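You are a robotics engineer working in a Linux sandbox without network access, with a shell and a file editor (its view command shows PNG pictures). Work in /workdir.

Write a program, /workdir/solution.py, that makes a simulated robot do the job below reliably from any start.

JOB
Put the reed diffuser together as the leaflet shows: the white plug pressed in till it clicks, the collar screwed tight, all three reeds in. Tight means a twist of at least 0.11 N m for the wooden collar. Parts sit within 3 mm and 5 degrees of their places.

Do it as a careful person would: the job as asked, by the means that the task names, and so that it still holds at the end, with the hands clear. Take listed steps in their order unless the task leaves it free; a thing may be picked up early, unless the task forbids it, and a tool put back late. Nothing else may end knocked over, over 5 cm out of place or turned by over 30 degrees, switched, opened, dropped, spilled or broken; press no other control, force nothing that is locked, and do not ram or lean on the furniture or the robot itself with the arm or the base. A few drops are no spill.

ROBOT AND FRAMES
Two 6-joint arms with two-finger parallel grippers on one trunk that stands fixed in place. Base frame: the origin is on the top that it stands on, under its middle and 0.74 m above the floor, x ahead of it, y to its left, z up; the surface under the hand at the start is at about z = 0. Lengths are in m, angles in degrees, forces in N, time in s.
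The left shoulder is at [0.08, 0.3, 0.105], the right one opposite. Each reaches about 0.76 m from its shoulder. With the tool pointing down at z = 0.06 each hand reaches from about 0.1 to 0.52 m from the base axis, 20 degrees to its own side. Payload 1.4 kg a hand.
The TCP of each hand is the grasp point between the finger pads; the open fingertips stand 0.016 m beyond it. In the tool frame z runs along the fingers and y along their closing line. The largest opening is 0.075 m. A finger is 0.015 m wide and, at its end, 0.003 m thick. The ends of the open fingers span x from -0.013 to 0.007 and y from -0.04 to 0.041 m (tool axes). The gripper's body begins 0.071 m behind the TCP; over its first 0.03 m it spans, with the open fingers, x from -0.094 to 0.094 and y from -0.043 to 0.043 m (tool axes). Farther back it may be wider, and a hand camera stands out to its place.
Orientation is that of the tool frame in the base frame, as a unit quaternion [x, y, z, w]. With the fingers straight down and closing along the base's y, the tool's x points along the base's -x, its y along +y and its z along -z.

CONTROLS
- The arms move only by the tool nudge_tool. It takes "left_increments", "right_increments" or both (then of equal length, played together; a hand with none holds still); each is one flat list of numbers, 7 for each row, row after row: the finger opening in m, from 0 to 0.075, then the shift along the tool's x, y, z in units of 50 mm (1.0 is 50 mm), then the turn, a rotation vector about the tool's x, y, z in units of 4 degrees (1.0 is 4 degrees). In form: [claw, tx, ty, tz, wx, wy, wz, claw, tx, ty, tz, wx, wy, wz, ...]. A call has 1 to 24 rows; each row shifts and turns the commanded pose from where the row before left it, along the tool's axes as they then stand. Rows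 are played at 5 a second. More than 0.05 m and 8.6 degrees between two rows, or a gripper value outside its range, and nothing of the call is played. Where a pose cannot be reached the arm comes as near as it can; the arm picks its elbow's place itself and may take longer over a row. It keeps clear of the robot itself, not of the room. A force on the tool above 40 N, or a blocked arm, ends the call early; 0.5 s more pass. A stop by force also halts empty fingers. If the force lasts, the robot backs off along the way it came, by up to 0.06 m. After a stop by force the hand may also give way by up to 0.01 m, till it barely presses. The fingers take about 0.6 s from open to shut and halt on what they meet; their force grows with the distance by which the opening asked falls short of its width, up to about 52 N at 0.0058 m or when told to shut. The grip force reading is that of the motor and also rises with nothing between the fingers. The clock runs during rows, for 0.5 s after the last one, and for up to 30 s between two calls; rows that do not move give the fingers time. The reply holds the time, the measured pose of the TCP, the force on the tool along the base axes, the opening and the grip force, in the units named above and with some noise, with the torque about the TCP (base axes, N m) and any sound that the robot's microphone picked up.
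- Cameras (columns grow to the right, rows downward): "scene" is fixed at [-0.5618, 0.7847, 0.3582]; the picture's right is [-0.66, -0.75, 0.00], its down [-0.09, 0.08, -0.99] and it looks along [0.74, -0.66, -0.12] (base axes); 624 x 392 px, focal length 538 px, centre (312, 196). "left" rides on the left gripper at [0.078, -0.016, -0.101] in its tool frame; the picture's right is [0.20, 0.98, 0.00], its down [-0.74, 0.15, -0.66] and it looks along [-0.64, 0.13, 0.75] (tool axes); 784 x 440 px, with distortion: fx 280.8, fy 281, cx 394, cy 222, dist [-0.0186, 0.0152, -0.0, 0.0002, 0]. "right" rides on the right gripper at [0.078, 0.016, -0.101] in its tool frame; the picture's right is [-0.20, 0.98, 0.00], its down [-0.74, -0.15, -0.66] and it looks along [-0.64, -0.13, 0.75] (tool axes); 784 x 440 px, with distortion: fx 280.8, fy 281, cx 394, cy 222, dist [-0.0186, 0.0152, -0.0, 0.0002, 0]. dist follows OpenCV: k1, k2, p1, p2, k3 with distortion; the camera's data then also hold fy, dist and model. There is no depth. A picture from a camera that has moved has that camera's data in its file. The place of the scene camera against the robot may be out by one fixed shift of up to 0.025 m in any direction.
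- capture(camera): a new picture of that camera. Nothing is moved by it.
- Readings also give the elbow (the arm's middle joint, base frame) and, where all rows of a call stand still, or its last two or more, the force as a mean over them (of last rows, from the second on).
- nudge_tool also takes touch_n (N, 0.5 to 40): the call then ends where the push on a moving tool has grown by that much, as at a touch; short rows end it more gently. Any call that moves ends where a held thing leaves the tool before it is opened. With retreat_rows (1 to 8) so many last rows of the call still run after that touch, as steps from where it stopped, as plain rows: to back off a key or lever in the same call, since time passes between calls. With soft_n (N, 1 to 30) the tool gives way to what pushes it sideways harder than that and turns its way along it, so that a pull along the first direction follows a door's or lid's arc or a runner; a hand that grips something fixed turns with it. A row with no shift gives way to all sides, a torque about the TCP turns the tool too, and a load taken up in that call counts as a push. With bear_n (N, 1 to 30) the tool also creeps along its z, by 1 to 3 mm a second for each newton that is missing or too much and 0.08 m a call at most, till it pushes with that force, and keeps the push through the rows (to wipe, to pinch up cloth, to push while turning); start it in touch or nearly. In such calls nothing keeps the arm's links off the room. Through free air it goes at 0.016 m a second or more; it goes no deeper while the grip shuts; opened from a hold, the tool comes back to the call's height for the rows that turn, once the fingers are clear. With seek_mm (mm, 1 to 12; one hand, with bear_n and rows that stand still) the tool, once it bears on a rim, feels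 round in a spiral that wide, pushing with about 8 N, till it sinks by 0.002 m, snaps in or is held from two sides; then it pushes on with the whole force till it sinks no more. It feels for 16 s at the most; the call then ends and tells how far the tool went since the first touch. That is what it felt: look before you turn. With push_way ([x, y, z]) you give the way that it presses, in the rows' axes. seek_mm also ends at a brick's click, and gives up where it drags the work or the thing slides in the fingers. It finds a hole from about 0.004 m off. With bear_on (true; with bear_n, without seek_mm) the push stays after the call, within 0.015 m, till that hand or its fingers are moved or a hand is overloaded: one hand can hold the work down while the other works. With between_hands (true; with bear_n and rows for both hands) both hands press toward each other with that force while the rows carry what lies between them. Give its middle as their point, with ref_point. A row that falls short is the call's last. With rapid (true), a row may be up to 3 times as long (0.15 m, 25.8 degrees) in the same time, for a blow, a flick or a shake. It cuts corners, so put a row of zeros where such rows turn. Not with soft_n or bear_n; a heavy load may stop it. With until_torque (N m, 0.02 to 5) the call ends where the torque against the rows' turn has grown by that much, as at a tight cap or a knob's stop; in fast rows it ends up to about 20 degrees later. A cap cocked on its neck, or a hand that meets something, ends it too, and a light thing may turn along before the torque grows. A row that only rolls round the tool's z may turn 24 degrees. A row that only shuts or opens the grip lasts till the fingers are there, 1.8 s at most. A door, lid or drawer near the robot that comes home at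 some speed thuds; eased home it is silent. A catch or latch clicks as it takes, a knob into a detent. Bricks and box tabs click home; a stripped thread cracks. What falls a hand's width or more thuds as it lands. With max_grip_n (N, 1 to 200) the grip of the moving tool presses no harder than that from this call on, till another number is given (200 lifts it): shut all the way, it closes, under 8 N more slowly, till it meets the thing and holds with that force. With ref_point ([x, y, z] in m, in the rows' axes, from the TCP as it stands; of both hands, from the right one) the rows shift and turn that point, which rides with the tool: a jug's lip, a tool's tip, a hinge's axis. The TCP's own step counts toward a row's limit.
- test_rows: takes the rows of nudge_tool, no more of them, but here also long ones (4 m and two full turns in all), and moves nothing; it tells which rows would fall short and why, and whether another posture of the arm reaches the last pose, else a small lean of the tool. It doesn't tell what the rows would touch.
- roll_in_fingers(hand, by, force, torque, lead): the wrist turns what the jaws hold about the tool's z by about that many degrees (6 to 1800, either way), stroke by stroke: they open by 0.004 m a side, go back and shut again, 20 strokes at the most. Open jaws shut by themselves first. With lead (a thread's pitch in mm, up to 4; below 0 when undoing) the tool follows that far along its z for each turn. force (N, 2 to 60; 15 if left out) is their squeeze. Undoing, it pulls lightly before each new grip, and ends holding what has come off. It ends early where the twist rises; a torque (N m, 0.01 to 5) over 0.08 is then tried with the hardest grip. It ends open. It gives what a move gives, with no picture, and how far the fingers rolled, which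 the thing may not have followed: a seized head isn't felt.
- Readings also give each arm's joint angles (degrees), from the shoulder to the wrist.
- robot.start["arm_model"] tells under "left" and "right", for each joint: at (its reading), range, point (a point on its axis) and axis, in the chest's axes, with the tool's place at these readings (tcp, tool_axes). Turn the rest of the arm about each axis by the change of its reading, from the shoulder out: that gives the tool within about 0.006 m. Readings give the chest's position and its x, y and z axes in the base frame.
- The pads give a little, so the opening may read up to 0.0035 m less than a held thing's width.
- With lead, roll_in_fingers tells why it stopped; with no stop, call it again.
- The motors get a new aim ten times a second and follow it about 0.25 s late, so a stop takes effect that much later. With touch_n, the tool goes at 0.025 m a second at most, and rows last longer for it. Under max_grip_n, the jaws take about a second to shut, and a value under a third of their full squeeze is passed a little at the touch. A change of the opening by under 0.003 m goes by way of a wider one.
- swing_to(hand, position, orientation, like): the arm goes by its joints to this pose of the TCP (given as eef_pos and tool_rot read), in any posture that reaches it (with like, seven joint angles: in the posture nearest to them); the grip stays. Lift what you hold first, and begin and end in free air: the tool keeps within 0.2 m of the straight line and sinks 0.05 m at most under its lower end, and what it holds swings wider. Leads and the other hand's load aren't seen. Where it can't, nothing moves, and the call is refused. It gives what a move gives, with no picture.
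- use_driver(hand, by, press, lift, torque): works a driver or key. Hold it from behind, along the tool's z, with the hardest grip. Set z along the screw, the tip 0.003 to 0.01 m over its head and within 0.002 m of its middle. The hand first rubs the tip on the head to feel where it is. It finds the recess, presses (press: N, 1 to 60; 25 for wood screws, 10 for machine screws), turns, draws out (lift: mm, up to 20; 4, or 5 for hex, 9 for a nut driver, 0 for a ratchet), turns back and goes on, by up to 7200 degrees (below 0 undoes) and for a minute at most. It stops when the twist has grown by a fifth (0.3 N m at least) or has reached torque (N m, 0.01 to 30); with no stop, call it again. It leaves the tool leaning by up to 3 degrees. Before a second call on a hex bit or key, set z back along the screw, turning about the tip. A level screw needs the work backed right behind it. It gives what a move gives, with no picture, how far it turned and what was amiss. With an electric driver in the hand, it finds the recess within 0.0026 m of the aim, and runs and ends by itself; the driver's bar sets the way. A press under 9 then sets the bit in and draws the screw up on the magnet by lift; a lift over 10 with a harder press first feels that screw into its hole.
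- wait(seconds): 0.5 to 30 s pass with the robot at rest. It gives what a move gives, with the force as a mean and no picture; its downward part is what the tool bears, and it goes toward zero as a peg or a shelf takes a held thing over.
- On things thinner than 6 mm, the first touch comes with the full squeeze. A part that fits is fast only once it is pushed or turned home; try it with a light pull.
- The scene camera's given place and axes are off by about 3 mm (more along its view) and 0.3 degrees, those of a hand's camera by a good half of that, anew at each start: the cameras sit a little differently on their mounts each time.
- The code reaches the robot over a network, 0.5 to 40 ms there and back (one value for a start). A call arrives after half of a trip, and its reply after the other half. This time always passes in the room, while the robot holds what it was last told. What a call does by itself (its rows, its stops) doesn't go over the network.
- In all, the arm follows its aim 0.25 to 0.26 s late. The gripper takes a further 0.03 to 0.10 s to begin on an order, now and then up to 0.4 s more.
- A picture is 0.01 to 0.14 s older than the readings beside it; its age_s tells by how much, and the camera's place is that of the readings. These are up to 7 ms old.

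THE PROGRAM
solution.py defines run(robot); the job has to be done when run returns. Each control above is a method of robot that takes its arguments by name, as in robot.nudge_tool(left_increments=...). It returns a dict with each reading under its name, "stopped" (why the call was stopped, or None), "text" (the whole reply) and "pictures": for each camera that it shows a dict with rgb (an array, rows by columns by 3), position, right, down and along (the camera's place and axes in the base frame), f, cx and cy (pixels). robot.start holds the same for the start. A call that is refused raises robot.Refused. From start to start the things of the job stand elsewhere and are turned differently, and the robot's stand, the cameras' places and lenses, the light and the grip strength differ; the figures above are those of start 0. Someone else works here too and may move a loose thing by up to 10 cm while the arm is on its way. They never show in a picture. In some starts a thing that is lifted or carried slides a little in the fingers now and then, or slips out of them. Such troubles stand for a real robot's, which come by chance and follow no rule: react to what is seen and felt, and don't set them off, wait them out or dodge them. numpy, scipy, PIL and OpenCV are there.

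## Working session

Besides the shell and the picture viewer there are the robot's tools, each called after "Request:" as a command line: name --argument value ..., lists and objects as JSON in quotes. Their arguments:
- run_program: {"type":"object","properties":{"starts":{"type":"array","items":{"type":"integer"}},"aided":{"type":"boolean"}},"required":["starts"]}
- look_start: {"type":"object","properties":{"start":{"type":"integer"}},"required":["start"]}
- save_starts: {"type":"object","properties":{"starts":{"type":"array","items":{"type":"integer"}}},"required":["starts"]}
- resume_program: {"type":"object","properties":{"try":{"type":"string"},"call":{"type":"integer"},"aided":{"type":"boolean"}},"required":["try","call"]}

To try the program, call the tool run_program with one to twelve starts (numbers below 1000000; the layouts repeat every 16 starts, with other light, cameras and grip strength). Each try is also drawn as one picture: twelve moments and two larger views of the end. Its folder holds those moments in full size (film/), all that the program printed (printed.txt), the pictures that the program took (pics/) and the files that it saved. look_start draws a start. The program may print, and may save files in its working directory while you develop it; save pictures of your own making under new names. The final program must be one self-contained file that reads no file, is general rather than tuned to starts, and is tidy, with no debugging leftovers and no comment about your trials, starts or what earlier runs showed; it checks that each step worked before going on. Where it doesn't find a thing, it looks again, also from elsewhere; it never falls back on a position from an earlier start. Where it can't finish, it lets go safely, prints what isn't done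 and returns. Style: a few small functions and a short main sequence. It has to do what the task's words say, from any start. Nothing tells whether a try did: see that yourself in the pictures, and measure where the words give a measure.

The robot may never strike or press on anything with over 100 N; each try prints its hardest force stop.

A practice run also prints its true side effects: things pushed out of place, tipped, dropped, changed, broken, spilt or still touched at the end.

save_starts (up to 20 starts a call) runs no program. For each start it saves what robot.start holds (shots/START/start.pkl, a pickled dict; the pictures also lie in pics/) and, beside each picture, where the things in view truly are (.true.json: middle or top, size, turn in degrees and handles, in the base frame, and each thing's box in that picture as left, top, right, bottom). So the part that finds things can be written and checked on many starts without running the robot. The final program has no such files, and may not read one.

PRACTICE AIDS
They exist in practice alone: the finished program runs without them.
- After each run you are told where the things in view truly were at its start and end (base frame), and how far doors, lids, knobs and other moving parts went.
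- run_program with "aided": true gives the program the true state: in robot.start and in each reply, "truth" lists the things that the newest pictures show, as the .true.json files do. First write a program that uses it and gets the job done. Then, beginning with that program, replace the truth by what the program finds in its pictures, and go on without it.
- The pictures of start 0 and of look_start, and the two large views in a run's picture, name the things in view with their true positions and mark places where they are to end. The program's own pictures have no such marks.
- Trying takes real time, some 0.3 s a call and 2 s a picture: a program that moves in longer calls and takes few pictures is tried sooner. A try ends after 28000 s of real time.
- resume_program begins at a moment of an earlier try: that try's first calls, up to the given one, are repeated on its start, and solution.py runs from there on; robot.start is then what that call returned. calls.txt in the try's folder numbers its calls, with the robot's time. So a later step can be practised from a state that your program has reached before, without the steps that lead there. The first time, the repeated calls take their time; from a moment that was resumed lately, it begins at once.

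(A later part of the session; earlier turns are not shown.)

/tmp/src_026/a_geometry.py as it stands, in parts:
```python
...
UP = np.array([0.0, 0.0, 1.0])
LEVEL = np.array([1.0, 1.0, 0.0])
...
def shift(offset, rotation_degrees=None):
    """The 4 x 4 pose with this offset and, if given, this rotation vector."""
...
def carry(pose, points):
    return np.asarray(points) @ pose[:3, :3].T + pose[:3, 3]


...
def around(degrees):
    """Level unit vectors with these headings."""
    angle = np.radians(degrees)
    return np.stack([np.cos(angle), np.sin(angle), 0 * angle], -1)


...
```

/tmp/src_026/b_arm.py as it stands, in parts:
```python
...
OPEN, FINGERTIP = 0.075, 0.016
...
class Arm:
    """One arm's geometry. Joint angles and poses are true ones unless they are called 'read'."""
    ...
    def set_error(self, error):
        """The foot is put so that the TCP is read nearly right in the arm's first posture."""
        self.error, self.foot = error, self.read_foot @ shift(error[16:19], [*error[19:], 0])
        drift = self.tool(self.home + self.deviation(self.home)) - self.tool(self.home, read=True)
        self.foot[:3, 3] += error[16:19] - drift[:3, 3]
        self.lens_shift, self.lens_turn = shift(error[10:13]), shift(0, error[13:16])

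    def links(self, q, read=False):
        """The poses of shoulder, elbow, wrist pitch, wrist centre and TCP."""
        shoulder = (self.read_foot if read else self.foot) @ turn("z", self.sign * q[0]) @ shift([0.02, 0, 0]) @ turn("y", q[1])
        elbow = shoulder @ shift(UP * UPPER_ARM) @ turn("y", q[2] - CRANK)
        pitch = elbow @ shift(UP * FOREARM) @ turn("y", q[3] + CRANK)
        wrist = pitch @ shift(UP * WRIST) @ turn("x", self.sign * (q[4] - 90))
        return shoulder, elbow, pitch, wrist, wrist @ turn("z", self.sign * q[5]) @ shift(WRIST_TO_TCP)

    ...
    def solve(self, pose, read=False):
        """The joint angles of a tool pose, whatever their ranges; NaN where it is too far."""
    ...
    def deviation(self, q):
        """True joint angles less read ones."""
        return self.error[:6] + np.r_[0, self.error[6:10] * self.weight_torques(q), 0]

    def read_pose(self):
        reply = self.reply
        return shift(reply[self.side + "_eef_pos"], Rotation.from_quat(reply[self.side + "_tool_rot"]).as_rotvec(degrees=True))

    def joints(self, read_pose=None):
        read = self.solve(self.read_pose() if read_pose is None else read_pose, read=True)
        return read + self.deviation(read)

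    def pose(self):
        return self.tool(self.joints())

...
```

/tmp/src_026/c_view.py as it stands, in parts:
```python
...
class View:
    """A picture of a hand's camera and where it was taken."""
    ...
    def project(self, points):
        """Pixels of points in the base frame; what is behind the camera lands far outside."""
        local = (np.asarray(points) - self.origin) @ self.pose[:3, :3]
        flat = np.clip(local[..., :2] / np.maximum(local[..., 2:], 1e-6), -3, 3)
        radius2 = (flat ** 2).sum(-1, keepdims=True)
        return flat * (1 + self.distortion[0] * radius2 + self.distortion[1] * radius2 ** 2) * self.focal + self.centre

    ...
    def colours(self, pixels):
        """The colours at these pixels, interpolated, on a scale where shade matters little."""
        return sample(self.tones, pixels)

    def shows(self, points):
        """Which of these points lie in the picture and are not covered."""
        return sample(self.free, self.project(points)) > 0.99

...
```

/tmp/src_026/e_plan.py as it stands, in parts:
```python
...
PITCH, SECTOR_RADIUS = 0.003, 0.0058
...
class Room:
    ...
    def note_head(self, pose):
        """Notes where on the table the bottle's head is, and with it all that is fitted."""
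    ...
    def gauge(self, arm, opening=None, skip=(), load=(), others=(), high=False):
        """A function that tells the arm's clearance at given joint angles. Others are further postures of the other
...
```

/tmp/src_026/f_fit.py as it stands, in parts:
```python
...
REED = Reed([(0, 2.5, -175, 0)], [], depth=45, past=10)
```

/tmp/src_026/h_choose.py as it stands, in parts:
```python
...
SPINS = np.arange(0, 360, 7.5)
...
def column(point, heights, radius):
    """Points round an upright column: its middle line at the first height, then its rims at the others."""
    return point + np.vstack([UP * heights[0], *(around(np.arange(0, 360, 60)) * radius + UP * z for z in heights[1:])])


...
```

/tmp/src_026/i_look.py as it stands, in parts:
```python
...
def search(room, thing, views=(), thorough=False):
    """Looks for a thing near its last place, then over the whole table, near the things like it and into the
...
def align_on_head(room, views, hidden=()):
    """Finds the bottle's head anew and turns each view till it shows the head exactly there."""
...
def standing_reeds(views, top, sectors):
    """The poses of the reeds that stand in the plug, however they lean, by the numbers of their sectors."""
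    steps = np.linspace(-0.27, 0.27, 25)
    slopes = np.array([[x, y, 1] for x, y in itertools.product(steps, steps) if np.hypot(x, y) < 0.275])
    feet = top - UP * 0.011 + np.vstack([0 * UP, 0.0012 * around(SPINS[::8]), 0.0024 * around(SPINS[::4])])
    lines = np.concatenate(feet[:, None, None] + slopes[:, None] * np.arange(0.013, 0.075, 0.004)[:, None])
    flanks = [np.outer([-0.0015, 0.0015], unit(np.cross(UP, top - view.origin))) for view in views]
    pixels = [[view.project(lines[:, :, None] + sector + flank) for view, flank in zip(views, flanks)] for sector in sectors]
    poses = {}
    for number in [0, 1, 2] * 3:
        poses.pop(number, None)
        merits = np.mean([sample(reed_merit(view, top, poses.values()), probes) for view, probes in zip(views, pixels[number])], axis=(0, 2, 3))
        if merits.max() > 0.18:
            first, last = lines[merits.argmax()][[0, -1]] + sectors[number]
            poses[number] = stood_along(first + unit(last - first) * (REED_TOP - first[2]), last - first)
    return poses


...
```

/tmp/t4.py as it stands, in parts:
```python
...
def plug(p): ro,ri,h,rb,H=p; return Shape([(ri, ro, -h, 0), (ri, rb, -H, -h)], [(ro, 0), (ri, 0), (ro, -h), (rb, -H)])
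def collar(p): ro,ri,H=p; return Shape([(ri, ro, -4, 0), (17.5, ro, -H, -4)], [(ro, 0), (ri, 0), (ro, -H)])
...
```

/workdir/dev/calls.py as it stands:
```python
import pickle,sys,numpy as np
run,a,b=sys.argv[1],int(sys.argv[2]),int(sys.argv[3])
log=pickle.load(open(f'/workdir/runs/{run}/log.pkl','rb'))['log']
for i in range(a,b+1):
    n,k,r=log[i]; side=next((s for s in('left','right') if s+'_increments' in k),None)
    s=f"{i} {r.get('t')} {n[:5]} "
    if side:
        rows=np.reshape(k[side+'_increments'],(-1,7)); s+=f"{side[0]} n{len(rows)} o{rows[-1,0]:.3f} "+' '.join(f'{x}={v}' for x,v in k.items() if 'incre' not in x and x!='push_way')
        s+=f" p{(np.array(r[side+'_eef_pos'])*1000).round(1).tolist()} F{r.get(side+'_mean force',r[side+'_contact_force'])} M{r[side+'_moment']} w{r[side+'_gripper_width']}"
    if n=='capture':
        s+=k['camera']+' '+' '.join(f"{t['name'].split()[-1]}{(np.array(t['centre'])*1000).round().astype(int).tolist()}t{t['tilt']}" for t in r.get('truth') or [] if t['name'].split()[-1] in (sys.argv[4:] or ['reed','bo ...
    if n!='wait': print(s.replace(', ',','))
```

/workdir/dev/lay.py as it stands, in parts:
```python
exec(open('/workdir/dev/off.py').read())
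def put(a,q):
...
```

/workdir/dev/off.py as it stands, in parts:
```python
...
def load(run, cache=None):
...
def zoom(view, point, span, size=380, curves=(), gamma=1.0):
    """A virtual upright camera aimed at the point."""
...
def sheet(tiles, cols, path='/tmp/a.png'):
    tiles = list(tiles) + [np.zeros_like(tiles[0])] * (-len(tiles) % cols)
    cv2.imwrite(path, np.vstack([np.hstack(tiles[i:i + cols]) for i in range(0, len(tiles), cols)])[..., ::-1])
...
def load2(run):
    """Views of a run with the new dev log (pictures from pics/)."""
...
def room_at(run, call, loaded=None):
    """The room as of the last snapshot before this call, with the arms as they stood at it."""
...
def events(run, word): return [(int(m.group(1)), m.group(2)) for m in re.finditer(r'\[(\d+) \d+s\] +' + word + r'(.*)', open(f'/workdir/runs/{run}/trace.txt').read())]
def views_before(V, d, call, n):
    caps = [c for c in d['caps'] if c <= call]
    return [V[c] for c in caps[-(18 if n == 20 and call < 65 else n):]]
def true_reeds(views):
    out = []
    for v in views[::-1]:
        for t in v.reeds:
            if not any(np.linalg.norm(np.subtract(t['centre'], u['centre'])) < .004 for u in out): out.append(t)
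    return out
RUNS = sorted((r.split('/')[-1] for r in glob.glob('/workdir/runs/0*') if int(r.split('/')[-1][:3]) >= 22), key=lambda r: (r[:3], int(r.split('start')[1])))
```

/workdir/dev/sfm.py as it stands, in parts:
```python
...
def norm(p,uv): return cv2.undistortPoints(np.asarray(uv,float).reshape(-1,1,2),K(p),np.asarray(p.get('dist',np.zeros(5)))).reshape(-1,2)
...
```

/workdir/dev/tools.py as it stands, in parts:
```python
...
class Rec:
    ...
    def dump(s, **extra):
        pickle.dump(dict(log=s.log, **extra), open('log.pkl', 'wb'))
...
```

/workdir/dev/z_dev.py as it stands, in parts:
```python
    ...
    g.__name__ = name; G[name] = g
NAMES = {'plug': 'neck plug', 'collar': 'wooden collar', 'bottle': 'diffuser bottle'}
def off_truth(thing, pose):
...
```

View /tmp/a.png

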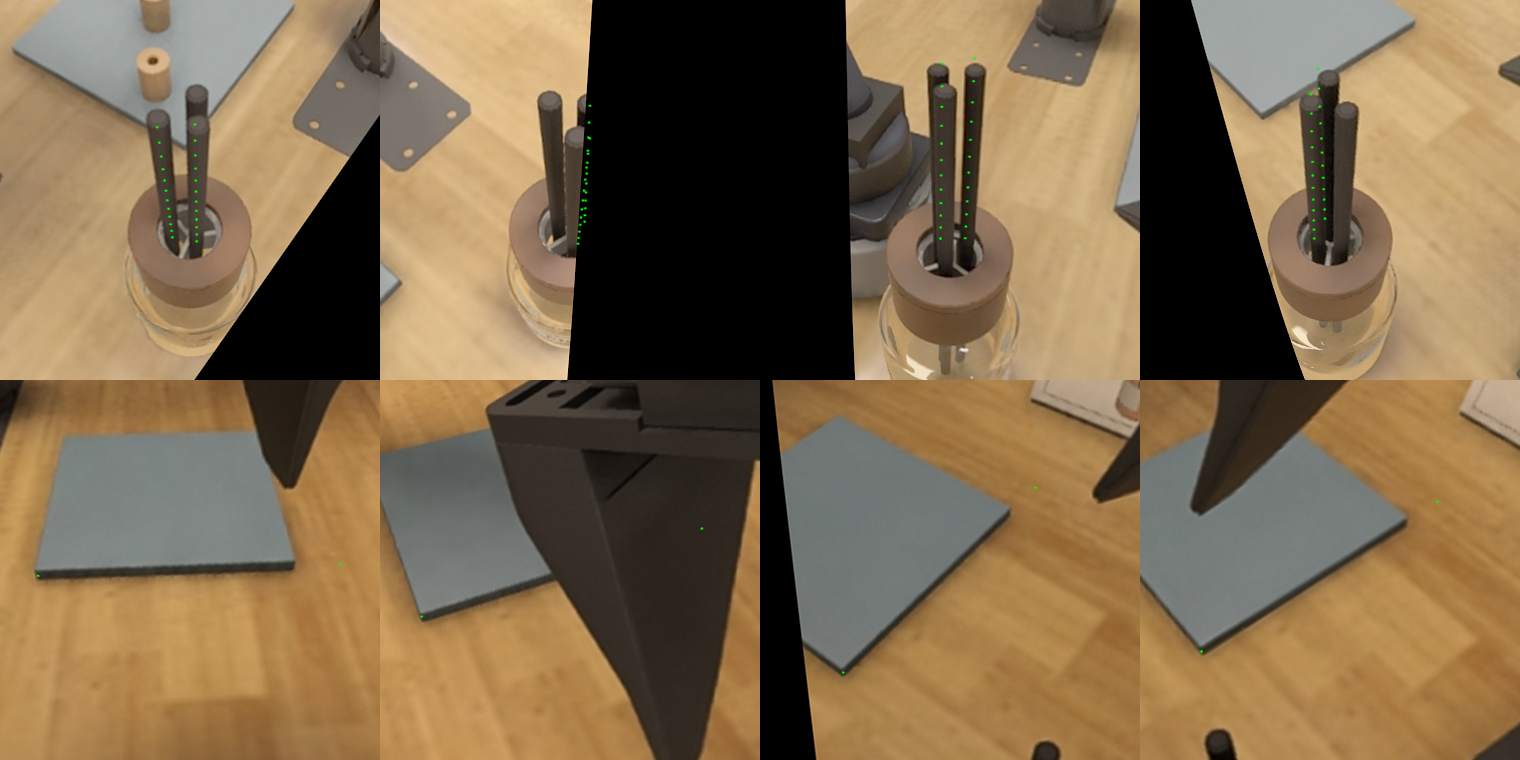

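```bash
cd /workdir && mkdir -p /tmp/insp && cat > /tmp/i1.py <<'E'
exec(open('/workdir/dev/off.py').read())
for run in [r for r in RUNS if r[:3]>='023'][int(sys.argv[1])::2]:
    ev=events(run,'free')
    if not ev: continue
    L=load2(run); al=dict(events(run,'aligned'))
    for call,txt in ev:
        try:
            room,V,d=room_at(run,call,L)
            n=int(al[call].split()[2]); views=views_before(V,d,call,n)
            head=np.array(eval(al[call].split('] ')[-1]))/1000
            room.collar.fitted=room.plug.fitted=True; room.turned=720
            if room.collar.pose is None or np.linalg.norm((room.collar.pose[:3,3]-room.bottle.pose[:3,3])*LEVEL)>.01: room.collar.pose=room.bottle.pose.copy()
            room.note_head(shift(head))
            views=align_on_head(room,views)
            rib=float(dict(events(run,'ribs'))[call].split()[0])
            b=np.array([v.truth['diffuser bottle']['centre'] for v in views if 'diffuser bottle' in v.truth][-1])
            tr=[np.array(t['centre'])-b for t in true_reeds(views) if np.linalg.norm((np.array(t['centre'])-b)[:2])<.012 and abs(t['centre'][2]-.095)<.004]
            out=[]
            for v in views:
                v=copy.copy(v); v.arm=None; v.tones=None; v.free=v.free.astype(np.uint8); out.append(v.__dict__)
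            pickle.dump((out,room.collar.pose[:3,3],rib,tr,txt),open(f'/tmp/insp/{run}_{call}.pkl','wb'))
        except Exception as e: print(run,call,repr(e))
E
(OMP_NUM_THREADS=1 python /tmp/i1.py 0 & OMP_NUM_THREADS=1 python /tmp/i1.py 1; wait); ls /tmp/insp | wc -l; du -sh /tmp/insp
```

```text
161
817M	/tmp/insp
```

```bash
cd /workdir && cat > /tmp/i2.py <<'E'
exec(open('/workdir/dev/off.py').read())
def cases(k=0,n=1):
    for f in sorted(glob.glob('/tmp/insp/*.pkl'))[k::n]:
        vs,top,rib,tr,txt=pickle.load(open(f,'rb')); views=[]
        for dd in vs:
            v=View.__new__(View); v.__dict__.update(dd); v.tones=np.sqrt(v.rgb.astype(np.float32)/255); v.free=v.free.astype(np.float32); views.append(v)
        yield f.split('/')[-1][:-4],views,top,SECTOR_RADIUS*around(rib+np.array([60,180,300])),tr
src=open('/workdir/src/i_look.py').read()
f=re.search(r'^def standing_reeds.*?return poses\n',src,re.S|re.M).group(0).replace("        if merits.max() > 0.18","        M[number]=merits.max()\n        if merits.max() > 0.18")
exec(f); M={}
def variant(test,pen):
    def reed_merit(view, top, others):
        wood = np.median(view.colours(view.project(top + 0.016 * around(SPINS))),axis=0)
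        unexplained = np.ones(view.free.shape, np.uint8)
        for pose in others:
            corners = carry(pose, column(0 * UP, (0, 0, -0.075), REED.radius + 0.0007))
            cv2.fillConvexPoly(unexplained, cv2.convexHull(np.int32(view.project(corners) * 16)), 0, shift=4)
        key=(id(test))
        if not hasattr(view,'c'): view.c={}
        if key not in view.c: view.c[key]=test(view.tones,wood)
        return np.where(view.c[key], unexplained, np.float32(-pen)) * view.free
    return reed_merit
def redness(t): return t[...,0]-t[...,2]
VAR={'old':variant(lambda t,w:t.max(2)<.8*w[0],4),
 'grey':variant(lambda t,w:(t.max(2)<.8*w[0])|((t.max(2)<.95*w[0])&(abs(redness(t)-.25*redness(w))<.35*redness(w))),4),
 'mix':variant(lambda t,w:t.max(2)+np.maximum(redness(t),0)<.8*(w[0]+redness(w)),4),
 'mix2':variant(lambda t,w:t.max(2)+np.maximum(redness(t),0)<.85*(w[0]+redness(w)),4)}
if __name__=='__main__':
  res=[]
  for name,views,top,sectors,tr in cases(int(sys.argv[1]),2):
    row={}
    for k,fn in VAR.items():
        reed_merit=fn; M.clear(); standing_reeds(views,top,sectors); row[k]=sorted(M.values(),reverse=True)
    res.append((name,len(tr),row))
  pickle.dump(res,open(f'/tmp/i2_{sys.argv[1]}.pkl','wb'))
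E
cat > /tmp/i3.py <<'E'
import pickle,numpy as np
res=sum((pickle.load(open(f'/tmp/i2_{k}.pkl','rb')) for k in (0,1)),[])
for k in res[0][2]:
    P=sorted((round(float(m),2),n[2:]) for n,c,r in res for m in r[k][:c]); A=sorted(((round(float(m),2),n[2:]) for n,c,r in res for m in r[k][c:]),reverse=True)
    print(k,len(P),len(A),'\n  present',P[:6],'\n  absent',A[:6])
E
time (OMP_NUM_THREADS=1 python /tmp/i2.py 0 & OMP_NUM_THREADS=1 python /tmp/i2.py 1; wait); python /tmp/i3.py
```

```text
old 226 257 
  present [(-0.11, '6_start24_541'), (-0.08, '3_start16_740'), (0.09, '3_start16_679'), (0.26, '4_start33_567'), (0.36, '3_start19_534'), (0.37, '3_start15_619')] 
  absent [(0.02, '4_start26_430'), (-0.17, '6_start24_431'), (-0.18, '3_start21_488'), (-0.19, '6_start24_491'), (-0.22, '6_start39_733'), (-0.24, '3_start23_600')]
grey 226 257 
  present [(-0.11, '6_start24_541'), (-0.04, '3_start16_740'), (0.14, '3_start16_679'), (0.26, '4_start33_567'), (0.27, '3_start20_867'), (0.36, '3_start22_981')] 
  absent [(0.02, '4_start26_430'), (-0.01, '6_start24_491'), (-0.03, '6_start27_514'), (-0.08, '6_start24_431'), (-0.09, '4_start29_470'), (-0.1, '3_start23_600')]
mix 226 257 
  present [(-0.14, '6_start24_541'), (-0.0, '3_start16_740'), (0.13, '3_start16_679'), (0.32, '3_start20_867'), (0.33, '3_start15_619'), (0.35, '3_start22_981')] 
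  absent [(0.03, '4_start26_430'), (-0.04, '6_start24_491'), (-0.05, '6_start27_514'), (-0.07, '6_start24_431'), (-0.09, '4_start29_470'), (-0.09, '3_start21_488')]
mix2 226 257 
  present [(0.06, '3_start16_740'), (0.12, '6_start24_541'), (0.32, '3_start20_867'), (0.4, '3_start19_534'), (0.4, '3_start22_981'), (0.4, '4_start31_516')] 
  absent [(0.05, '6_start27_514'), (0.05, '6_start24_491'), (0.02, '4_start26_430'), (0.01, '4_start29_470'), (-0.02, '6_start24_431'), (-0.05, '6_start44_665')]
real	7m15.793s
user	12m17.767s
sys	1m2.514s
```

```bash
cd /workdir && cat > /tmp/i4.py <<'E'
exec(open('/tmp/i2.py').read().split("if __name__")[0])
tiles=[]
for n in ('026_start24_541','023_start16_740','023_start16_679'):
    vs,top,rib,tr,txt=pickle.load(open(f'/tmp/insp/{n}.pkl','rb'))
    sec=SECTOR_RADIUS*around(rib+np.array([60,180,300])); print(n,np.round(tr,4).tolist(),sec.round(4).tolist())
    row=[];row2=[]
    for dd in vs:
        v=View.__new__(View); v.__dict__.update(dd); v.tones=np.sqrt(v.rgb.astype(np.float32)/255); v.free=v.free.astype(np.float32)
        lines=[top+s+UP*np.linspace(0,.06,10)[:,None] for s in sec]
        row.append(zoom(v,top+UP*.03,.1,260,lines,.6))
        m=VAR['old'](v,top,[]); w=copy.copy(v); w.rgb=np.repeat(((m>0)*255).astype(np.uint8)[...,None],3,2)//2+60
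        row2.append(zoom(w,top+UP*.03,.1,260,lines))
    z=np.zeros_like(row[0]); tiles+=(row+[z]*4)[:4]+(row2+[z]*4)[:4]
sheet(tiles,8)
E
OMP_NUM_THREADS=1 python /tmp/i4.py
```

```text
026_start24_541 [[-0.004, 0.002, 0.045], [0.0, -0.006, 0.045], [0.004, 0.005, 0.045]] [[-0.0055, 0.0018, 0.0], [0.0012, -0.0057, 0.0], [0.0043, 0.0039, 0.0]]
023_start16_740 [[-0.004, 0.004, 0.045], [-0.004, -0.004, 0.044], [0.001, -0.007, 0.044]] [[-0.0039, 0.0043, 0.0], [-0.0018, -0.0055, 0.0], [0.0057, 0.0012, 0.0]]
023_start16_679 [[-0.004, 0.004, 0.045], [-0.004, -0.004, 0.044], [0.001, -0.007, 0.044]] [[-0.0039, 0.0043, 0.0], [-0.0018, -0.0055, 0.0], [0.0057, 0.0012, 0.0]]
```

View /tmp/a.png

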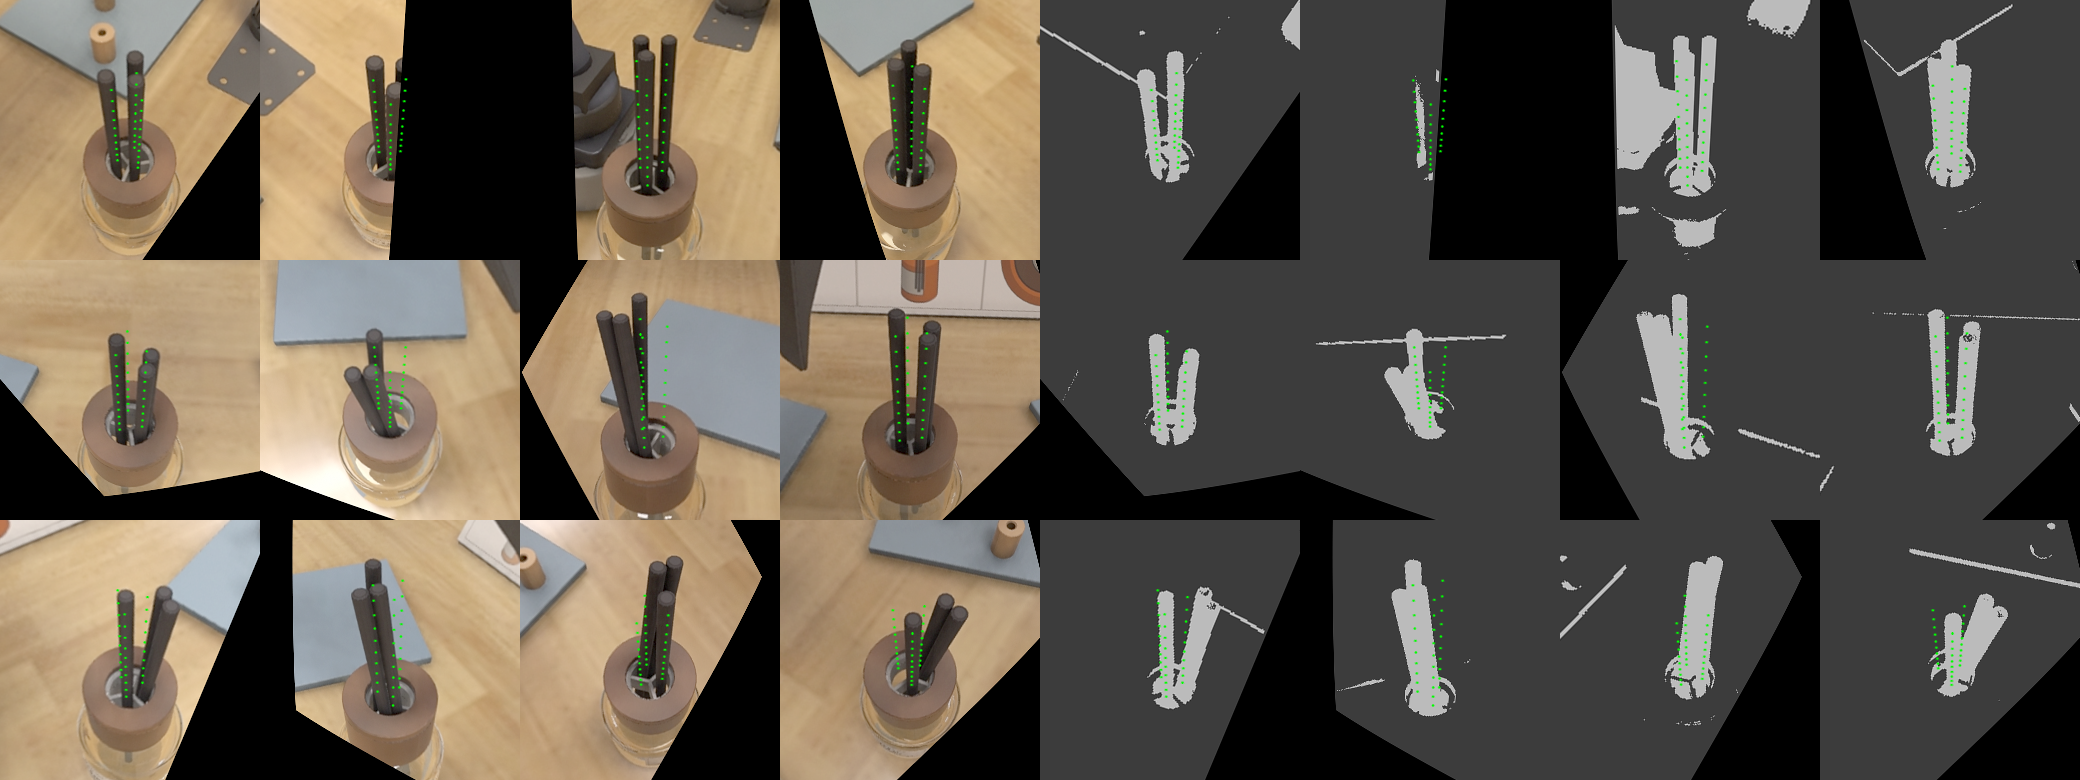

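```bash
cd /workdir && cat > /tmp/i5.py <<'E'
exec(open('/workdir/dev/off.py').read())
out=[]
for f in sorted(glob.glob('/tmp/insp/02[456]*.pkl')):
    vs,top,rib,tr,txt=pickle.load(open(f,'rb'))
    for dd in vs:
        v=View.__new__(View); v.__dict__.update(dd); v.free=v.free.astype(np.float32)
        s=v.shows(column(top,(0.015,-0.02,0.06),0.02)).mean(); r=v.shows(top+.016*around(SPINS)).mean()
        out.append((round(r,2),round(s,2),f[10:-4],v.project(top).round().tolist()))
print(len(out),sum(o[1]<1 for o in out),sum(o[0]<1 for o in out)); print(*sorted(out)[:8],sep='\n')
E
OMP_NUM_THREADS=1 python /tmp/i5.py; python dev/calls.py 026_start24 526 541 | cut -c1-200
```

```text
375 36 1
(np.float64(0.52), np.float64(0.54), '026_start24_541', [478.0, 8.0])
(np.float64(1.0), np.float64(0.85), '024_start25_442', [189.0, 60.0])
(np.float64(1.0), np.float64(0.85), '024_start35_373', [181.0, 172.0])
(np.float64(1.0), np.float64(0.85), '025_start37_635', [681.0, 81.0])
(np.float64(1.0), np.float64(0.85), '026_start24_431', [251.0, 50.0])
(np.float64(1.0), np.float64(0.85), '026_start27_649', [380.0, 46.0])
(np.float64(1.0), np.float64(0.85), '026_start38_684', [259.0, 51.0])
(np.float64(1.0), np.float64(0.85), '026_start39_640', [551.0, 57.0])
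526 957.0 nudge r n12 o0.014  p[269.9,-337.1,313.3] F[0.4,0.6,0.9] M[0.01,-0.03,-0.05] w0.0139
527 960.5 nudge l n14 o0.075  p[290.0,338.8,322.0] F[0.8,1.4,3.9] M[-0.02,0.07,-0.02] w0.0747
528 968.4 nudge l n18 o0.075  p[104.2,-89.3,196.2] F[-1.2,3.1,-1.9] M[0.02,-0.03,0.06] w0.0747
530 None captu left bottle[84,-66,50]t0 reed[80,-64,95]t0 reed[84,-72,95]t0 reed[88,-61,95]t0
531 971.6 nudge l n7 o0.075  p[100.5,-148.1,185.8] F[2.6,-7.5,1.1] M[-0.49,-0.19,-0.02] w0.0747
533 None captu left bottle[84,-66,50]t0 reed[80,-64,95]t0 reed[84,-72,95]t0 reed[88,-61,95]t0
534 977.5 nudge l n21 o0.075  p[290.8,343.5,354.8] F[-1.3,-1.3,-4.1] M[-0.03,0.0,-0.02] w0.0747
535 984.1 nudge r n14 o0.075  p[128.1,-42.7,184.7] F[-0.2,-0.6,0.6] M[0.01,-0.08,0.02] w0.075
537 None captu right bottle[84,-66,50]t0 reed[80,-64,95]t0 reed[84,-72,95]t0 reed[88,-61,95]t0
538 987.6 nudge r n9 o0.075  p[137.1,-69.2,214.1] F[0.9,-1.2,-2.1] M[0.05,-0.07,0.06] w0.075
540 None captu right bottle[84,-66,50]t0 reed[80,-64,95]t0 reed[84,-72,95]t0 reed[88,-61,95]t0
541 991.3 nudge r n10 o0.075  p[274.0,-334.0,310.2] F[-0.3,-1.4,-0.2] M[0.09,0.02,-0.01] w0.075
```

```bash
cd /workdir && cat > /tmp/i6.py <<'E'
exec(open('/workdir/dev/off.py').read())
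run='026_start24'
room,V,d=room_at(run,528); arm=room.arms[0]; log=d['log']
name,kw,r=log[531]; print(r['text'][:900])
rows=np.reshape(kw['left_increments'],(-1,7))
arm.reply=log[530][2]; pose=arm.read_pose(); print('from',arm.solve(pose,read=True).round(1), log[530][2]['left_joint angles'])
g=room.gauge(arm,OPEN)
for row in rows:
    pose=pose@shift(row[1:4]*.05,row[4:]*4); q=arm.joints(pose); print(arm.solve(pose,read=True).round(1),pose[:3,3],round(g(q),3))
for i in (531,532,533): print(log[i][2]['left_joint angles'],log[i][2]['left_eef_pos'],log[i][2]['left_contact_force'],log[i][2]['left_moment'])
sheet([V[530].rgb,V[533].rgb],2)
E
OMP_NUM_THREADS=1 python /tmp/i6.py
```

```text
t: 971.6
left_eef_pos: [0.1005, -0.1481, 0.1858]
left_tool_rot: [0.534, 0.78, -0.314, -0.085]
left_contact_force: [2.6, -7.5, 1.1]
left_moment: [-0.49, -0.19, -0.02]
left_gripper_width: 0.0747
left_grip_force: 0.0
left_joint angles: [72.0, 38.3, 0.0, 45.9, 79.2, 55.3, 8.4]
left_elbow: [0.117, 0.1257, 0.3136]
right_eef_pos: [0.2695, -0.3374, 0.3136]
right_tool_rot: [0.105, 0.929, -0.028, 0.355]
right_contact_force: [1.0, 0.6, -0.7]
right_moment: [-0.03, -0.03, -0.07]
right_gripper_width: 0.0139
right_grip_force: 0.1
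right_joint angles: [-10.3, -25.2, 0.0, 84.0, 79.5, 90.5, 2.4]
right_elbow: [-0.0292, -0.2833, 0.3468]
left joints allow a turn about the tool's z of: [130.0, -110.0]
chest position: [0.0002, 0.0, 0.1049]
chest axes: [[1.0, 0.0, 0.0], [0.0, 1.0, 0.0], [0.0, 0.0, 1.0]]Traceback (most recent call last):
  File "/tmp/i6.py", line 6, in <module>
    arm.reply=log[530][2]; pose=arm.read_pose(); print('from',arm.solve(pose,read=True).round(1), log[530][2]['left_joint angles'])
                                ~~~~~~~~~~~~~^^
  File "/workdir/src/b_arm.py", line 85, in read_pose
    return shift(reply[self.side + "_eef_pos"], Rotation.from_quat(reply[self.side + "_tool_rot"]).as_rotvec(degrees=True))
                 ~~~~~^^^^^^^^^^^^^^^^^^^^^^^^
KeyError: 'left_eef_pos'
```

View /tmp/a.png

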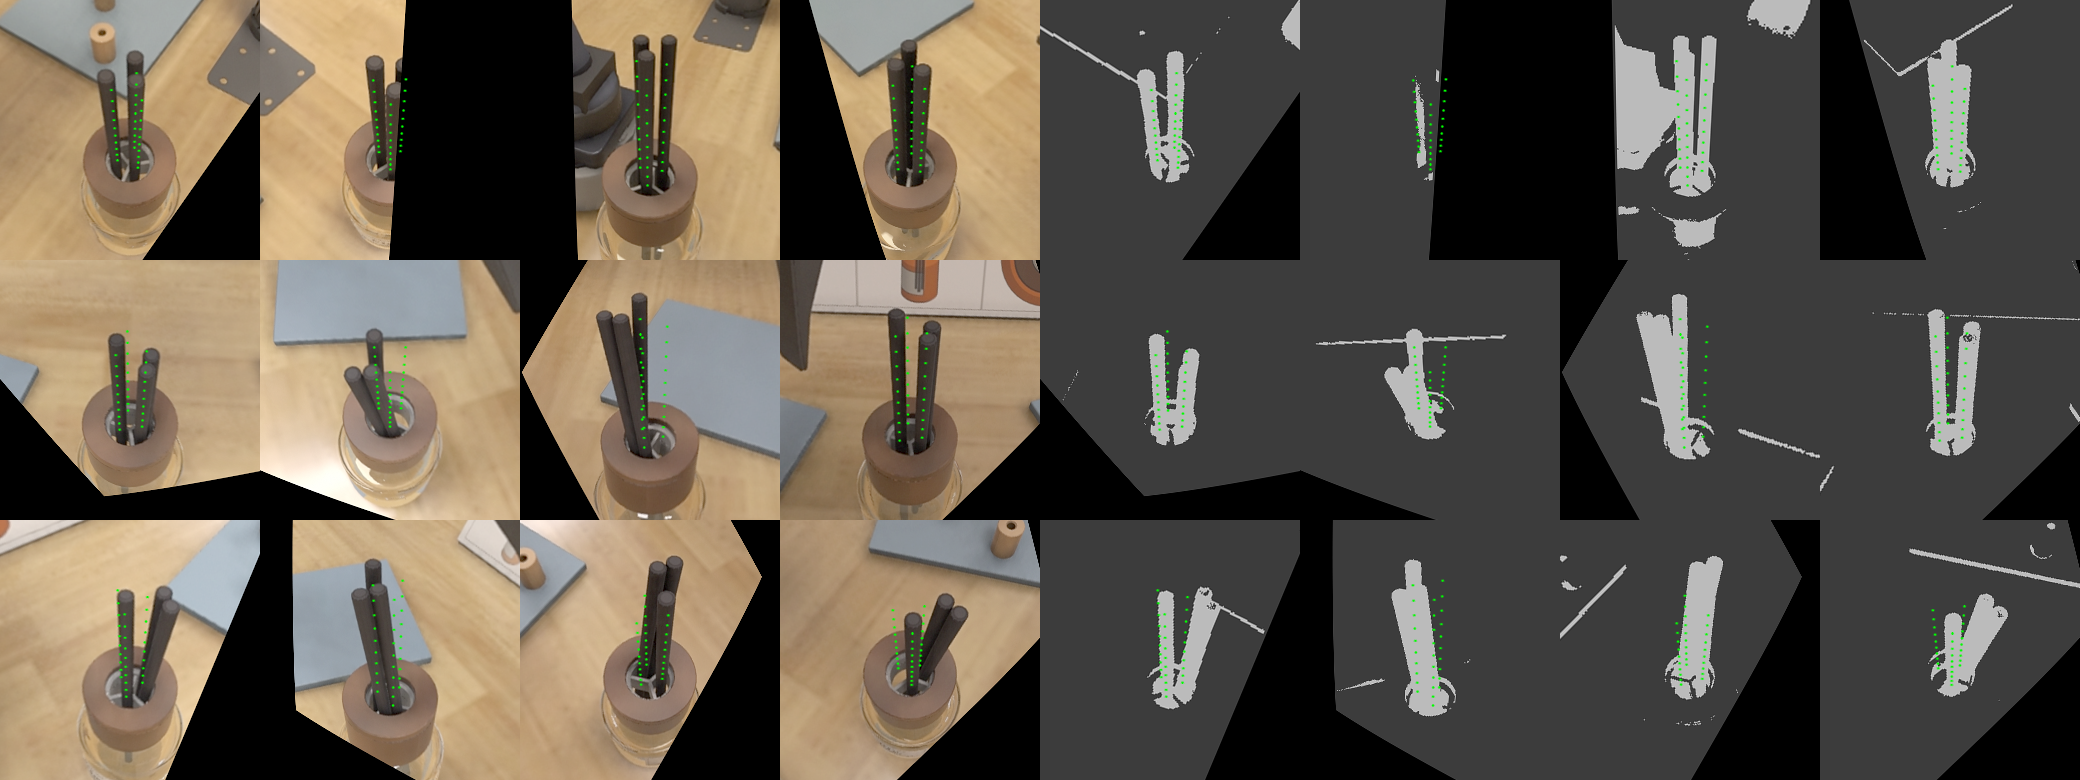

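```bash
cd /workdir && sed -i "s/log\[530\]\[2\]/log[529][2]/g; s/(531,532,533)/(531,532)/; s/print(r\['text'\]\[:900\])//" /tmp/i6.py && OMP_NUM_THREADS=1 python /tmp/i6.py
```

```text
from [73.8  2.8 92.9 52.4 79.9 59.6] [73.8, 2.9, 0.0, 92.8, 52.5, 79.9, 59.6]
[73.5  7.7 86.5 56.8 76.4 52.3] [ 0.1008 -0.0958  0.1969] 0.043
[73.3 12.6 80.  61.1 72.9 45. ] [ 0.0983 -0.1022  0.1971] 0.044
[73.1 17.5 73.6 65.5 69.4 37.7] [ 0.0964 -0.1083  0.1965] 0.046
[72.9 22.4 67.2 69.8 65.8 30.4] [ 0.095  -0.1141  0.1952] 0.047
[72.6 27.2 60.7 74.2 62.3 23.1] [ 0.094  -0.1196  0.193 ] 0.047
[72.4 32.1 54.3 78.5 58.8 15.8] [ 0.0932 -0.1249  0.1899] 0.047
[72.2 37.  47.9 82.9 55.3  8.5] [ 0.0926 -0.1298  0.1858] 0.047
[72.0, 38.3, 0.0, 45.9, 79.2, 55.3, 8.4] [0.1005, -0.1481, 0.1858] [2.6, -7.5, 1.1] [-0.49, -0.19, -0.02]
[72.0, 38.2, 0.0, 46.1, 79.2, 55.3, 8.4] [0.1001, -0.1474, 0.1852] [1.0, -3.3, -0.1] [-0.49, -0.18, -0.01]
```

```bash
cd /workdir && cat > /tmp/j1.py <<'E'
exec(open('/workdir/dev/off.py').read())
rowsout=[]
for run in [r for r in RUNS if r[:3]>='024']:
    d=pickle.load(open(f'/workdir/runs/{run}/log.pkl','rb')); log=d['log']
    class R: start=log[0][2]
    arms={s:Arm(R,s) for s in ('left','right')}
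    last=log[0][2]
    for i,(name,kw,r) in enumerate(log[1:],1):
        if name=='nudge_tool':
            s='left' if 'left_increments' in kw else 'right'; a=arms[s]
            if i+2<len(log) and log[i+1][0]=='wait' and log[i+2][0]=='capture' and log[i+2][1]['camera']==s and kw[s+'_increments'][0]>.07 and len(kw[s+'_increments'])<24*7 and not (log[i-1][0]=='nudge_tool' and len(log[i-1][1].get(s+'_increments',[]))==24*7):
                a.reply=last; pose=a.read_pose()
                for row in np.reshape(kw[s+'_increments'],(-1,7)): pose=pose@shift(row[1:4]*.05,row[4:]*4)
                w=log[i+1][2]; q=a.solve(pose,read=True); got=np.delete(w[s+'_joint angles'],2)
                rowsout.append((run,i,s,q,got-q,np.r_[w[s+'_contact_force'],w[s+'_moment']]))
        if 'left_eef_pos' in r: last=r
pickle.dump(rowsout,open('/tmp/j1.pkl','wb'))
D=np.array([r[4] for r in rowsout]); print(len(D),np.nanpercentile(abs(D),[50,90,99,100],axis=0).round(1))
M=np.array([np.linalg.norm(r[5][3:]) for r in rowsout]); print(np.percentile(M,[50,90,99,99.9]))
for k in np.argsort(-M)[:14]: r=rowsout[k]; print(r[0],r[1],r[2][0],r[3].round(),r[4].round(1),r[5].round(2))
E
OMP_NUM_THREADS=1 python /tmp/j1.py
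```

```text
2886 [[0.2 0.2 0.3 0.3 0.2 0.2]
 [0.5 0.6 0.9 0.7 0.5 0.6]
 [1.1 1.1 2.  1.5 0.8 1.3]
 [2.7 2.2 4.2 6.2 1.7 4.2]]
[0.04  0.064 0.086 0.405]
026_start24 531 l [72. 37. 48. 83. 55.  8.] [-0.2  1.2 -1.8 -3.7  0.  -0.1] [ 1.   -3.3  -0.1  -0.49 -0.18 -0.01]
026_start40 26 l [ 35.  15.  41.  83.  51. 101.] [-0.   0.4 -1.  -2.5  0.  -0.4] [-2.8   0.   -5.9  -0.25 -0.37  0.02]
026_start24 133 l [ 57.  37.  46.  76.  29. -93.] [ 0.1  0.2 -0.2 -1.5 -0.   0.1] [-0.1  -3.8  -0.2  -0.37 -0.24 -0.02]
024_start24 26 l [ 35.  17.  38.  84.  51. 101.] [-0.  -1.   1.8 -4.   0.2 -0.1] [ 1.3  -1.6   1.6  -0.19 -0.35  0.04]
026_start24 26 l [ 35.  16.  40.  83.  50. 101.] [ 0.2 -0.6  0.8 -3.3  0.8 -0.1] [-2.9   1.2  -5.3  -0.22 -0.33  0.  ]
025_start40 26 l [ 35.  16.  40.  83.  51. 101.] [-0.1 -0.5  0.9 -3.3  0.3  0. ] [ 1.6  -2.    1.4  -0.17 -0.26  0.01]
024_start24 397 l [ 81.  33.  45.  85.  95. -58.] [-0.1 -0.3  0.7 -2.  -0.1  0.1] [ 0.1   0.6   0.3  -0.17  0.01  0.04]
026_start50 868 r [ -15.  -29.   98.   81.   80. -102.] [-0.2  0.4 -0.4  0.2 -0.3 -0.2] [-0.4   1.4  -2.1  -0.09 -0.02 -0.07]
024_start24 331 l [ -15.  -29.   99.   70.   79. -102.] [-0.6 -0.   0.3  0.6 -0.2 -0.6] [ 0.7   0.    0.9   0.02  0.09 -0.07]
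025_start42 599 r [29. 12. 86. 65. 56. 28.] [-0.1 -0.2 -0.   0.   0.3 -0. ] [-0.2   0.9   1.2  -0.05 -0.07 -0.07]
024_start24 786 l [58. 25. 73. 82. 64.  2.] [-0.2 -0.5  0.1 -0.6  0.  -0.1] [-1.1   1.7  -0.2  -0.06 -0.09  0.  ]
024_start24 507 l [68. 13. 75. 78. 70. 35.] [-0.1  0.7 -1.7  1.   0.1 -0.3] [-0.3   1.7  -0.3  -0.06 -0.09  0.  ]
025_start43 48 r [34. -3. 81. 82. 58. 67.] [ 0.3 -0.1 -0.  -0.1  0.3  0.1] [-1.9  -0.6  -2.7   0.04 -0.09  0.04]
026_start39 526 r [  2.  14.  83.  82.  41. -14.] [ 0.4 -0.1 -0.1  0.5  0.2  0.3] [ 1.4  -0.5   1.9  -0.04  0.09 -0.04]
```

```bash
cd /workdir && cat > /tmp/j2.py <<'E'
exec(open('/workdir/dev/off.py').read())
rows=pickle.load(open('/tmp/j1.pkl','rb'))
for run in ('024_start24','025_start40','026_start24','026_start40'):
    d=pickle.load(open(f'/workdir/runs/{run}/log.pkl','rb')); print(run,d['errors'][0][:10].round(2))
class R: start=d['log'][0][2]
a=Arm(R,'left'); a.set_error(d['errors'][0])
sel=[r for r in rows if r[0][4:] in('start24','start40') and r[2]=='left' and r[3][3]>73]
seen=set()
for r in sorted(sel,key=lambda r:r[3][4]):
    q=r[3]+r[4]; key=tuple((r[3]/4).round())
    if key in seen: continue
    seen.add(key); L=a.links(q+a.deviation(q)); print(r[3].round(),r[4][3].round(1),np.linalg.norm(r[5][3:]).round(2),'true',(q+a.deviation(q))[3:5].round(),'pitch',L[2][:3,3].round(2),'wrist',L[3][:3,3].round(2))
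E
OMP_NUM_THREADS=1 python /tmp/j2.py; ls runs/026_start24/film | head -20
```

```text
024_start24 [ 0.26  0.35 -0.55  7.01  0.6  -0.04  0.04  0.04  0.32  0.91]
025_start40 [ 0.28  0.26 -0.17  6.71  0.6  -0.01  0.04  0.04  0.32  0.88]
026_start24 [ 0.26  0.26 -0.35  6.89  0.61 -0.05  0.04  0.04  0.3   0.92]
026_start40 [ 0.35  0.32 -0.24  6.73  0.6  -0.06  0.04  0.04  0.33  0.9 ]
[ 57.  37.  46.  76.  29. -93.] -1.5 0.44 true [81. 30.] pitch [ 0.31 -0.05  0.4 ] wrist [ 0.32 -0.07  0.33]
[57. 20. 77. 76. 34. -9.] 0.0 0.06 true [83. 35.] pitch [ 0.28 -0.01  0.37] wrist [ 0.28 -0.01  0.3 ]
[ 50.  23.  79.  77.  48. -17.] -0.3 0.04 true [83. 49.] pitch [0.33 0.01 0.35] wrist [0.32 0.02 0.28]
[ 35.  15.  41.  76.  50. 101.] 0.9 0.03 true [84. 51.] pitch [0.31 0.15 0.54] wrist [0.35 0.12 0.48]
[ 35.  16.  40.  83.  50. 101.] -3.3 0.4 true [87. 52.] pitch [0.3  0.15 0.54] wrist [0.34 0.12 0.48]
[ 51.  30.  65.  79.  51. -39.] -0.2 0.06 true [86. 51.] pitch [ 0.34 -0.02  0.36] wrist [ 0.34 -0.02  0.29]
[72. 37. 48. 83. 55.  8.] -3.7 0.52 true [86. 56.] pitch [ 0.22 -0.1   0.39] wrist [ 0.22 -0.11  0.31]
[34. -4. 81. 75. 57. 67.] 0.6 0.04 true [82. 58.] pitch [0.28 0.17 0.48] wrist [0.3  0.16 0.41]
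[34. -3. 80. 83. 58. 67.] -0.5 0.08 true [89. 59.] pitch [0.28 0.17 0.48] wrist [0.29 0.16 0.4 ]
[34. -3. 80. 82. 58. 67.] -0.5 0.02 true [89. 59.] pitch [0.28 0.17 0.47] wrist [0.29 0.16 0.4 ]
[34. -3. 80. 82. 58. 67.] 0.1 0.04 true [89. 59.] pitch [0.28 0.17 0.48] wrist [0.3  0.16 0.4 ]
[34. -3. 80. 82. 58. 67.] -0.2 0.05 true [89. 59.] pitch [0.28 0.17 0.48] wrist [0.29 0.16 0.4 ]
[39. -1. 89. 76. 62. 98.] -0.0 0.09 true [83. 62.] pitch [0.29 0.14 0.43] wrist [0.3  0.13 0.36]
[39. -1. 90. 76. 62. 99.] 0.1 0.04 true [83. 63.] pitch [0.29 0.14 0.43] wrist [0.3  0.13 0.36]
[58. 25. 73. 82. 64.  2.] -0.6 0.11 true [88. 65.] pitch [ 0.29 -0.03  0.36] wrist [ 0.29 -0.02  0.29]
[61. 14. 86. 75. 65. 87.] 0.6 0.05 true [82. 66.] pitch [0.25 0.   0.37] wrist [0.25 0.01 0.3 ]
[68. 13. 75. 78. 70. 35.] 1.0 0.11 true [86. 70.] pitch [ 0.21 -0.    0.43] wrist [ 0.21 -0.01  0.35]
[79. 27. 59. 75. 71. 11.] -1.2 0.04 true [81. 71.] pitch [ 0.16 -0.07  0.41] wrist [ 0.16 -0.09  0.33]
[54. 26. 63. 79. 71. -7.] -0.9 0.02 true [85. 72.] pitch [ 0.31 -0.01  0.4 ] wrist [ 0.31 -0.02  0.32]
[ 57. -17.  92.  78.  74. -13.] 0.2 0.04 true [85. 74.] pitch [0.18 0.16 0.47] wrist [0.19 0.14 0.4 ]
[ 57. -17.  92.  78.  74. -13.] 0.1 0.01 true [85. 75.] pitch [0.18 0.16 0.47] wrist [0.19 0.14 0.4 ]
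[ 46.  13.  79.  79.  74. -96.] -0.4 0.01 true [85. 75.] pitch [0.32 0.06 0.4 ] wrist [0.32 0.06 0.33]
[85. 34. 46. 80. 78. 21.] -0.7 0.05 true [86. 79.] pitch [ 0.12 -0.09  0.42] wrist [ 0.12 -0.11  0.35]
[ 83.  35.  43.  80.  79. -78.] -0.5 0.03 true [87. 80.] pitch [ 0.13 -0.1   0.42] wrist [ 0.14 -0.12  0.35]
[ -15.  -29.   99.   77.   80. -102.] -0.1 0.07 true [84. 81.] pitch [0.19 0.33 0.47] wrist [0.22 0.34 0.41]
[ -14.  -29.   98.   78.   80. -102.] -1.0 0.05 true [84. 81.] pitch [0.19 0.33 0.47] wrist [0.22 0.34 0.4 ]
[  92.   26.   56.   86.   84. -104.] -1.7 0.1 true [91. 85.] pitch [ 0.07 -0.07  0.42] wrist [ 0.07 -0.08  0.35]
[70. 21. 73. 79. 84. 32.] 0.1 0.02 true [86. 85.] pitch [ 0.21 -0.05  0.39] wrist [ 0.21 -0.05  0.32]
[ 56.  10.  78.  76.  84. -30.] -0.3 0.02 true [82. 85.] pitch [0.26 0.04 0.43] wrist [0.27 0.03 0.36]
[ 53.  14.  75.  78.  85. -71.] -0.1 0.01 true [85. 85.] pitch [0.29 0.04 0.42] wrist [0.29 0.03 0.34]
[ 55.  11.  80.  73.  85. -71.] 0.1 0.03 true [80. 86.] pitch [0.27 0.04 0.42] wrist [0.28 0.03 0.34]
[72. 22. 70. 77. 86. 18.] 0.5 0.02 true [84. 87.] pitch [ 0.2  -0.05  0.4 ] wrist [ 0.21 -0.06  0.32]
[79. 16. 75. 75. 88. 77.] 0.7 0.02 true [82. 88.] pitch [ 0.16 -0.04  0.41] wrist [ 0.16 -0.04  0.34]
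[68.  5. 94. 74. 89. 24.] -1.0 0.05 true [80. 90.] pitch [0.2  0.02 0.38] wrist [0.2  0.02 0.3 ]
[-29. -21. 114.  80.  89. -54.] 0.0 0.02 true [86. 90.] pitch [0.24 0.38 0.39] wrist [0.24 0.38 0.32]
[  -5.  -10.   83.   76.   91. -108.] 0.1 0.02 true [83. 92.] pitch [0.28 0.32 0.49] wrist [0.31 0.32 0.42]
[44. 10. 82. 82. 92. 23.] -0.0 0.04 true [88. 92.] pitch [0.32 0.08 0.41] wrist [0.31 0.08 0.34]
[  -5.  -10.   83.   83.   92. -108.] -0.2 0.04 true [89. 92.] pitch [0.28 0.32 0.49] wrist [0.3  0.32 0.42]
[ 60. -10. 105.  82.  92.  95.] 0.4 0.05 true [89. 92.] pitch [0.19 0.11 0.4 ] wrist [0.19 0.11 0.33]
[ 81.  33.  45.  85.  95. -58.] -2.0 0.17 true [90. 95.] pitch [ 0.15 -0.09  0.42] wrist [ 0.15 -0.1   0.35]
[ 68.  -5. 100.  75.  95.  23.] -1.2 0.04 true [81. 95.] pitch [0.18 0.07 0.4 ] wrist [0.18 0.06 0.33]
[ 55.  -6.  74.  80.  97. -93.] 0.2 0.04 true [87. 98.] pitch [0.2  0.14 0.51] wrist [0.22 0.12 0.44]
[74. 14. 74. 79. 97. 45.] 1.2 0.03 true [87. 97.] pitch [ 0.18 -0.02  0.43] wrist [ 0.18 -0.02  0.35]
[103. -32. 119.  73. 111.  97.] 1.0 0.04 true [ 81. 110.] pitch [0.06 0.18 0.4 ] wrist [0.06 0.17 0.32]
[  52.  -25.  115.   73.  130. -108.] 0.8 0.06 true [ 81. 130.] pitch [0.18 0.18 0.4 ] wrist [0.19 0.17 0.33]
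00_0s.png
01_33s.png
02_69s.png
03_138s.png
04_195s.png
05_276s.png
06_382s.png
07_527s.png
08_725s.png
09_862s.png
10_1029s.png
11_1171s.png
```

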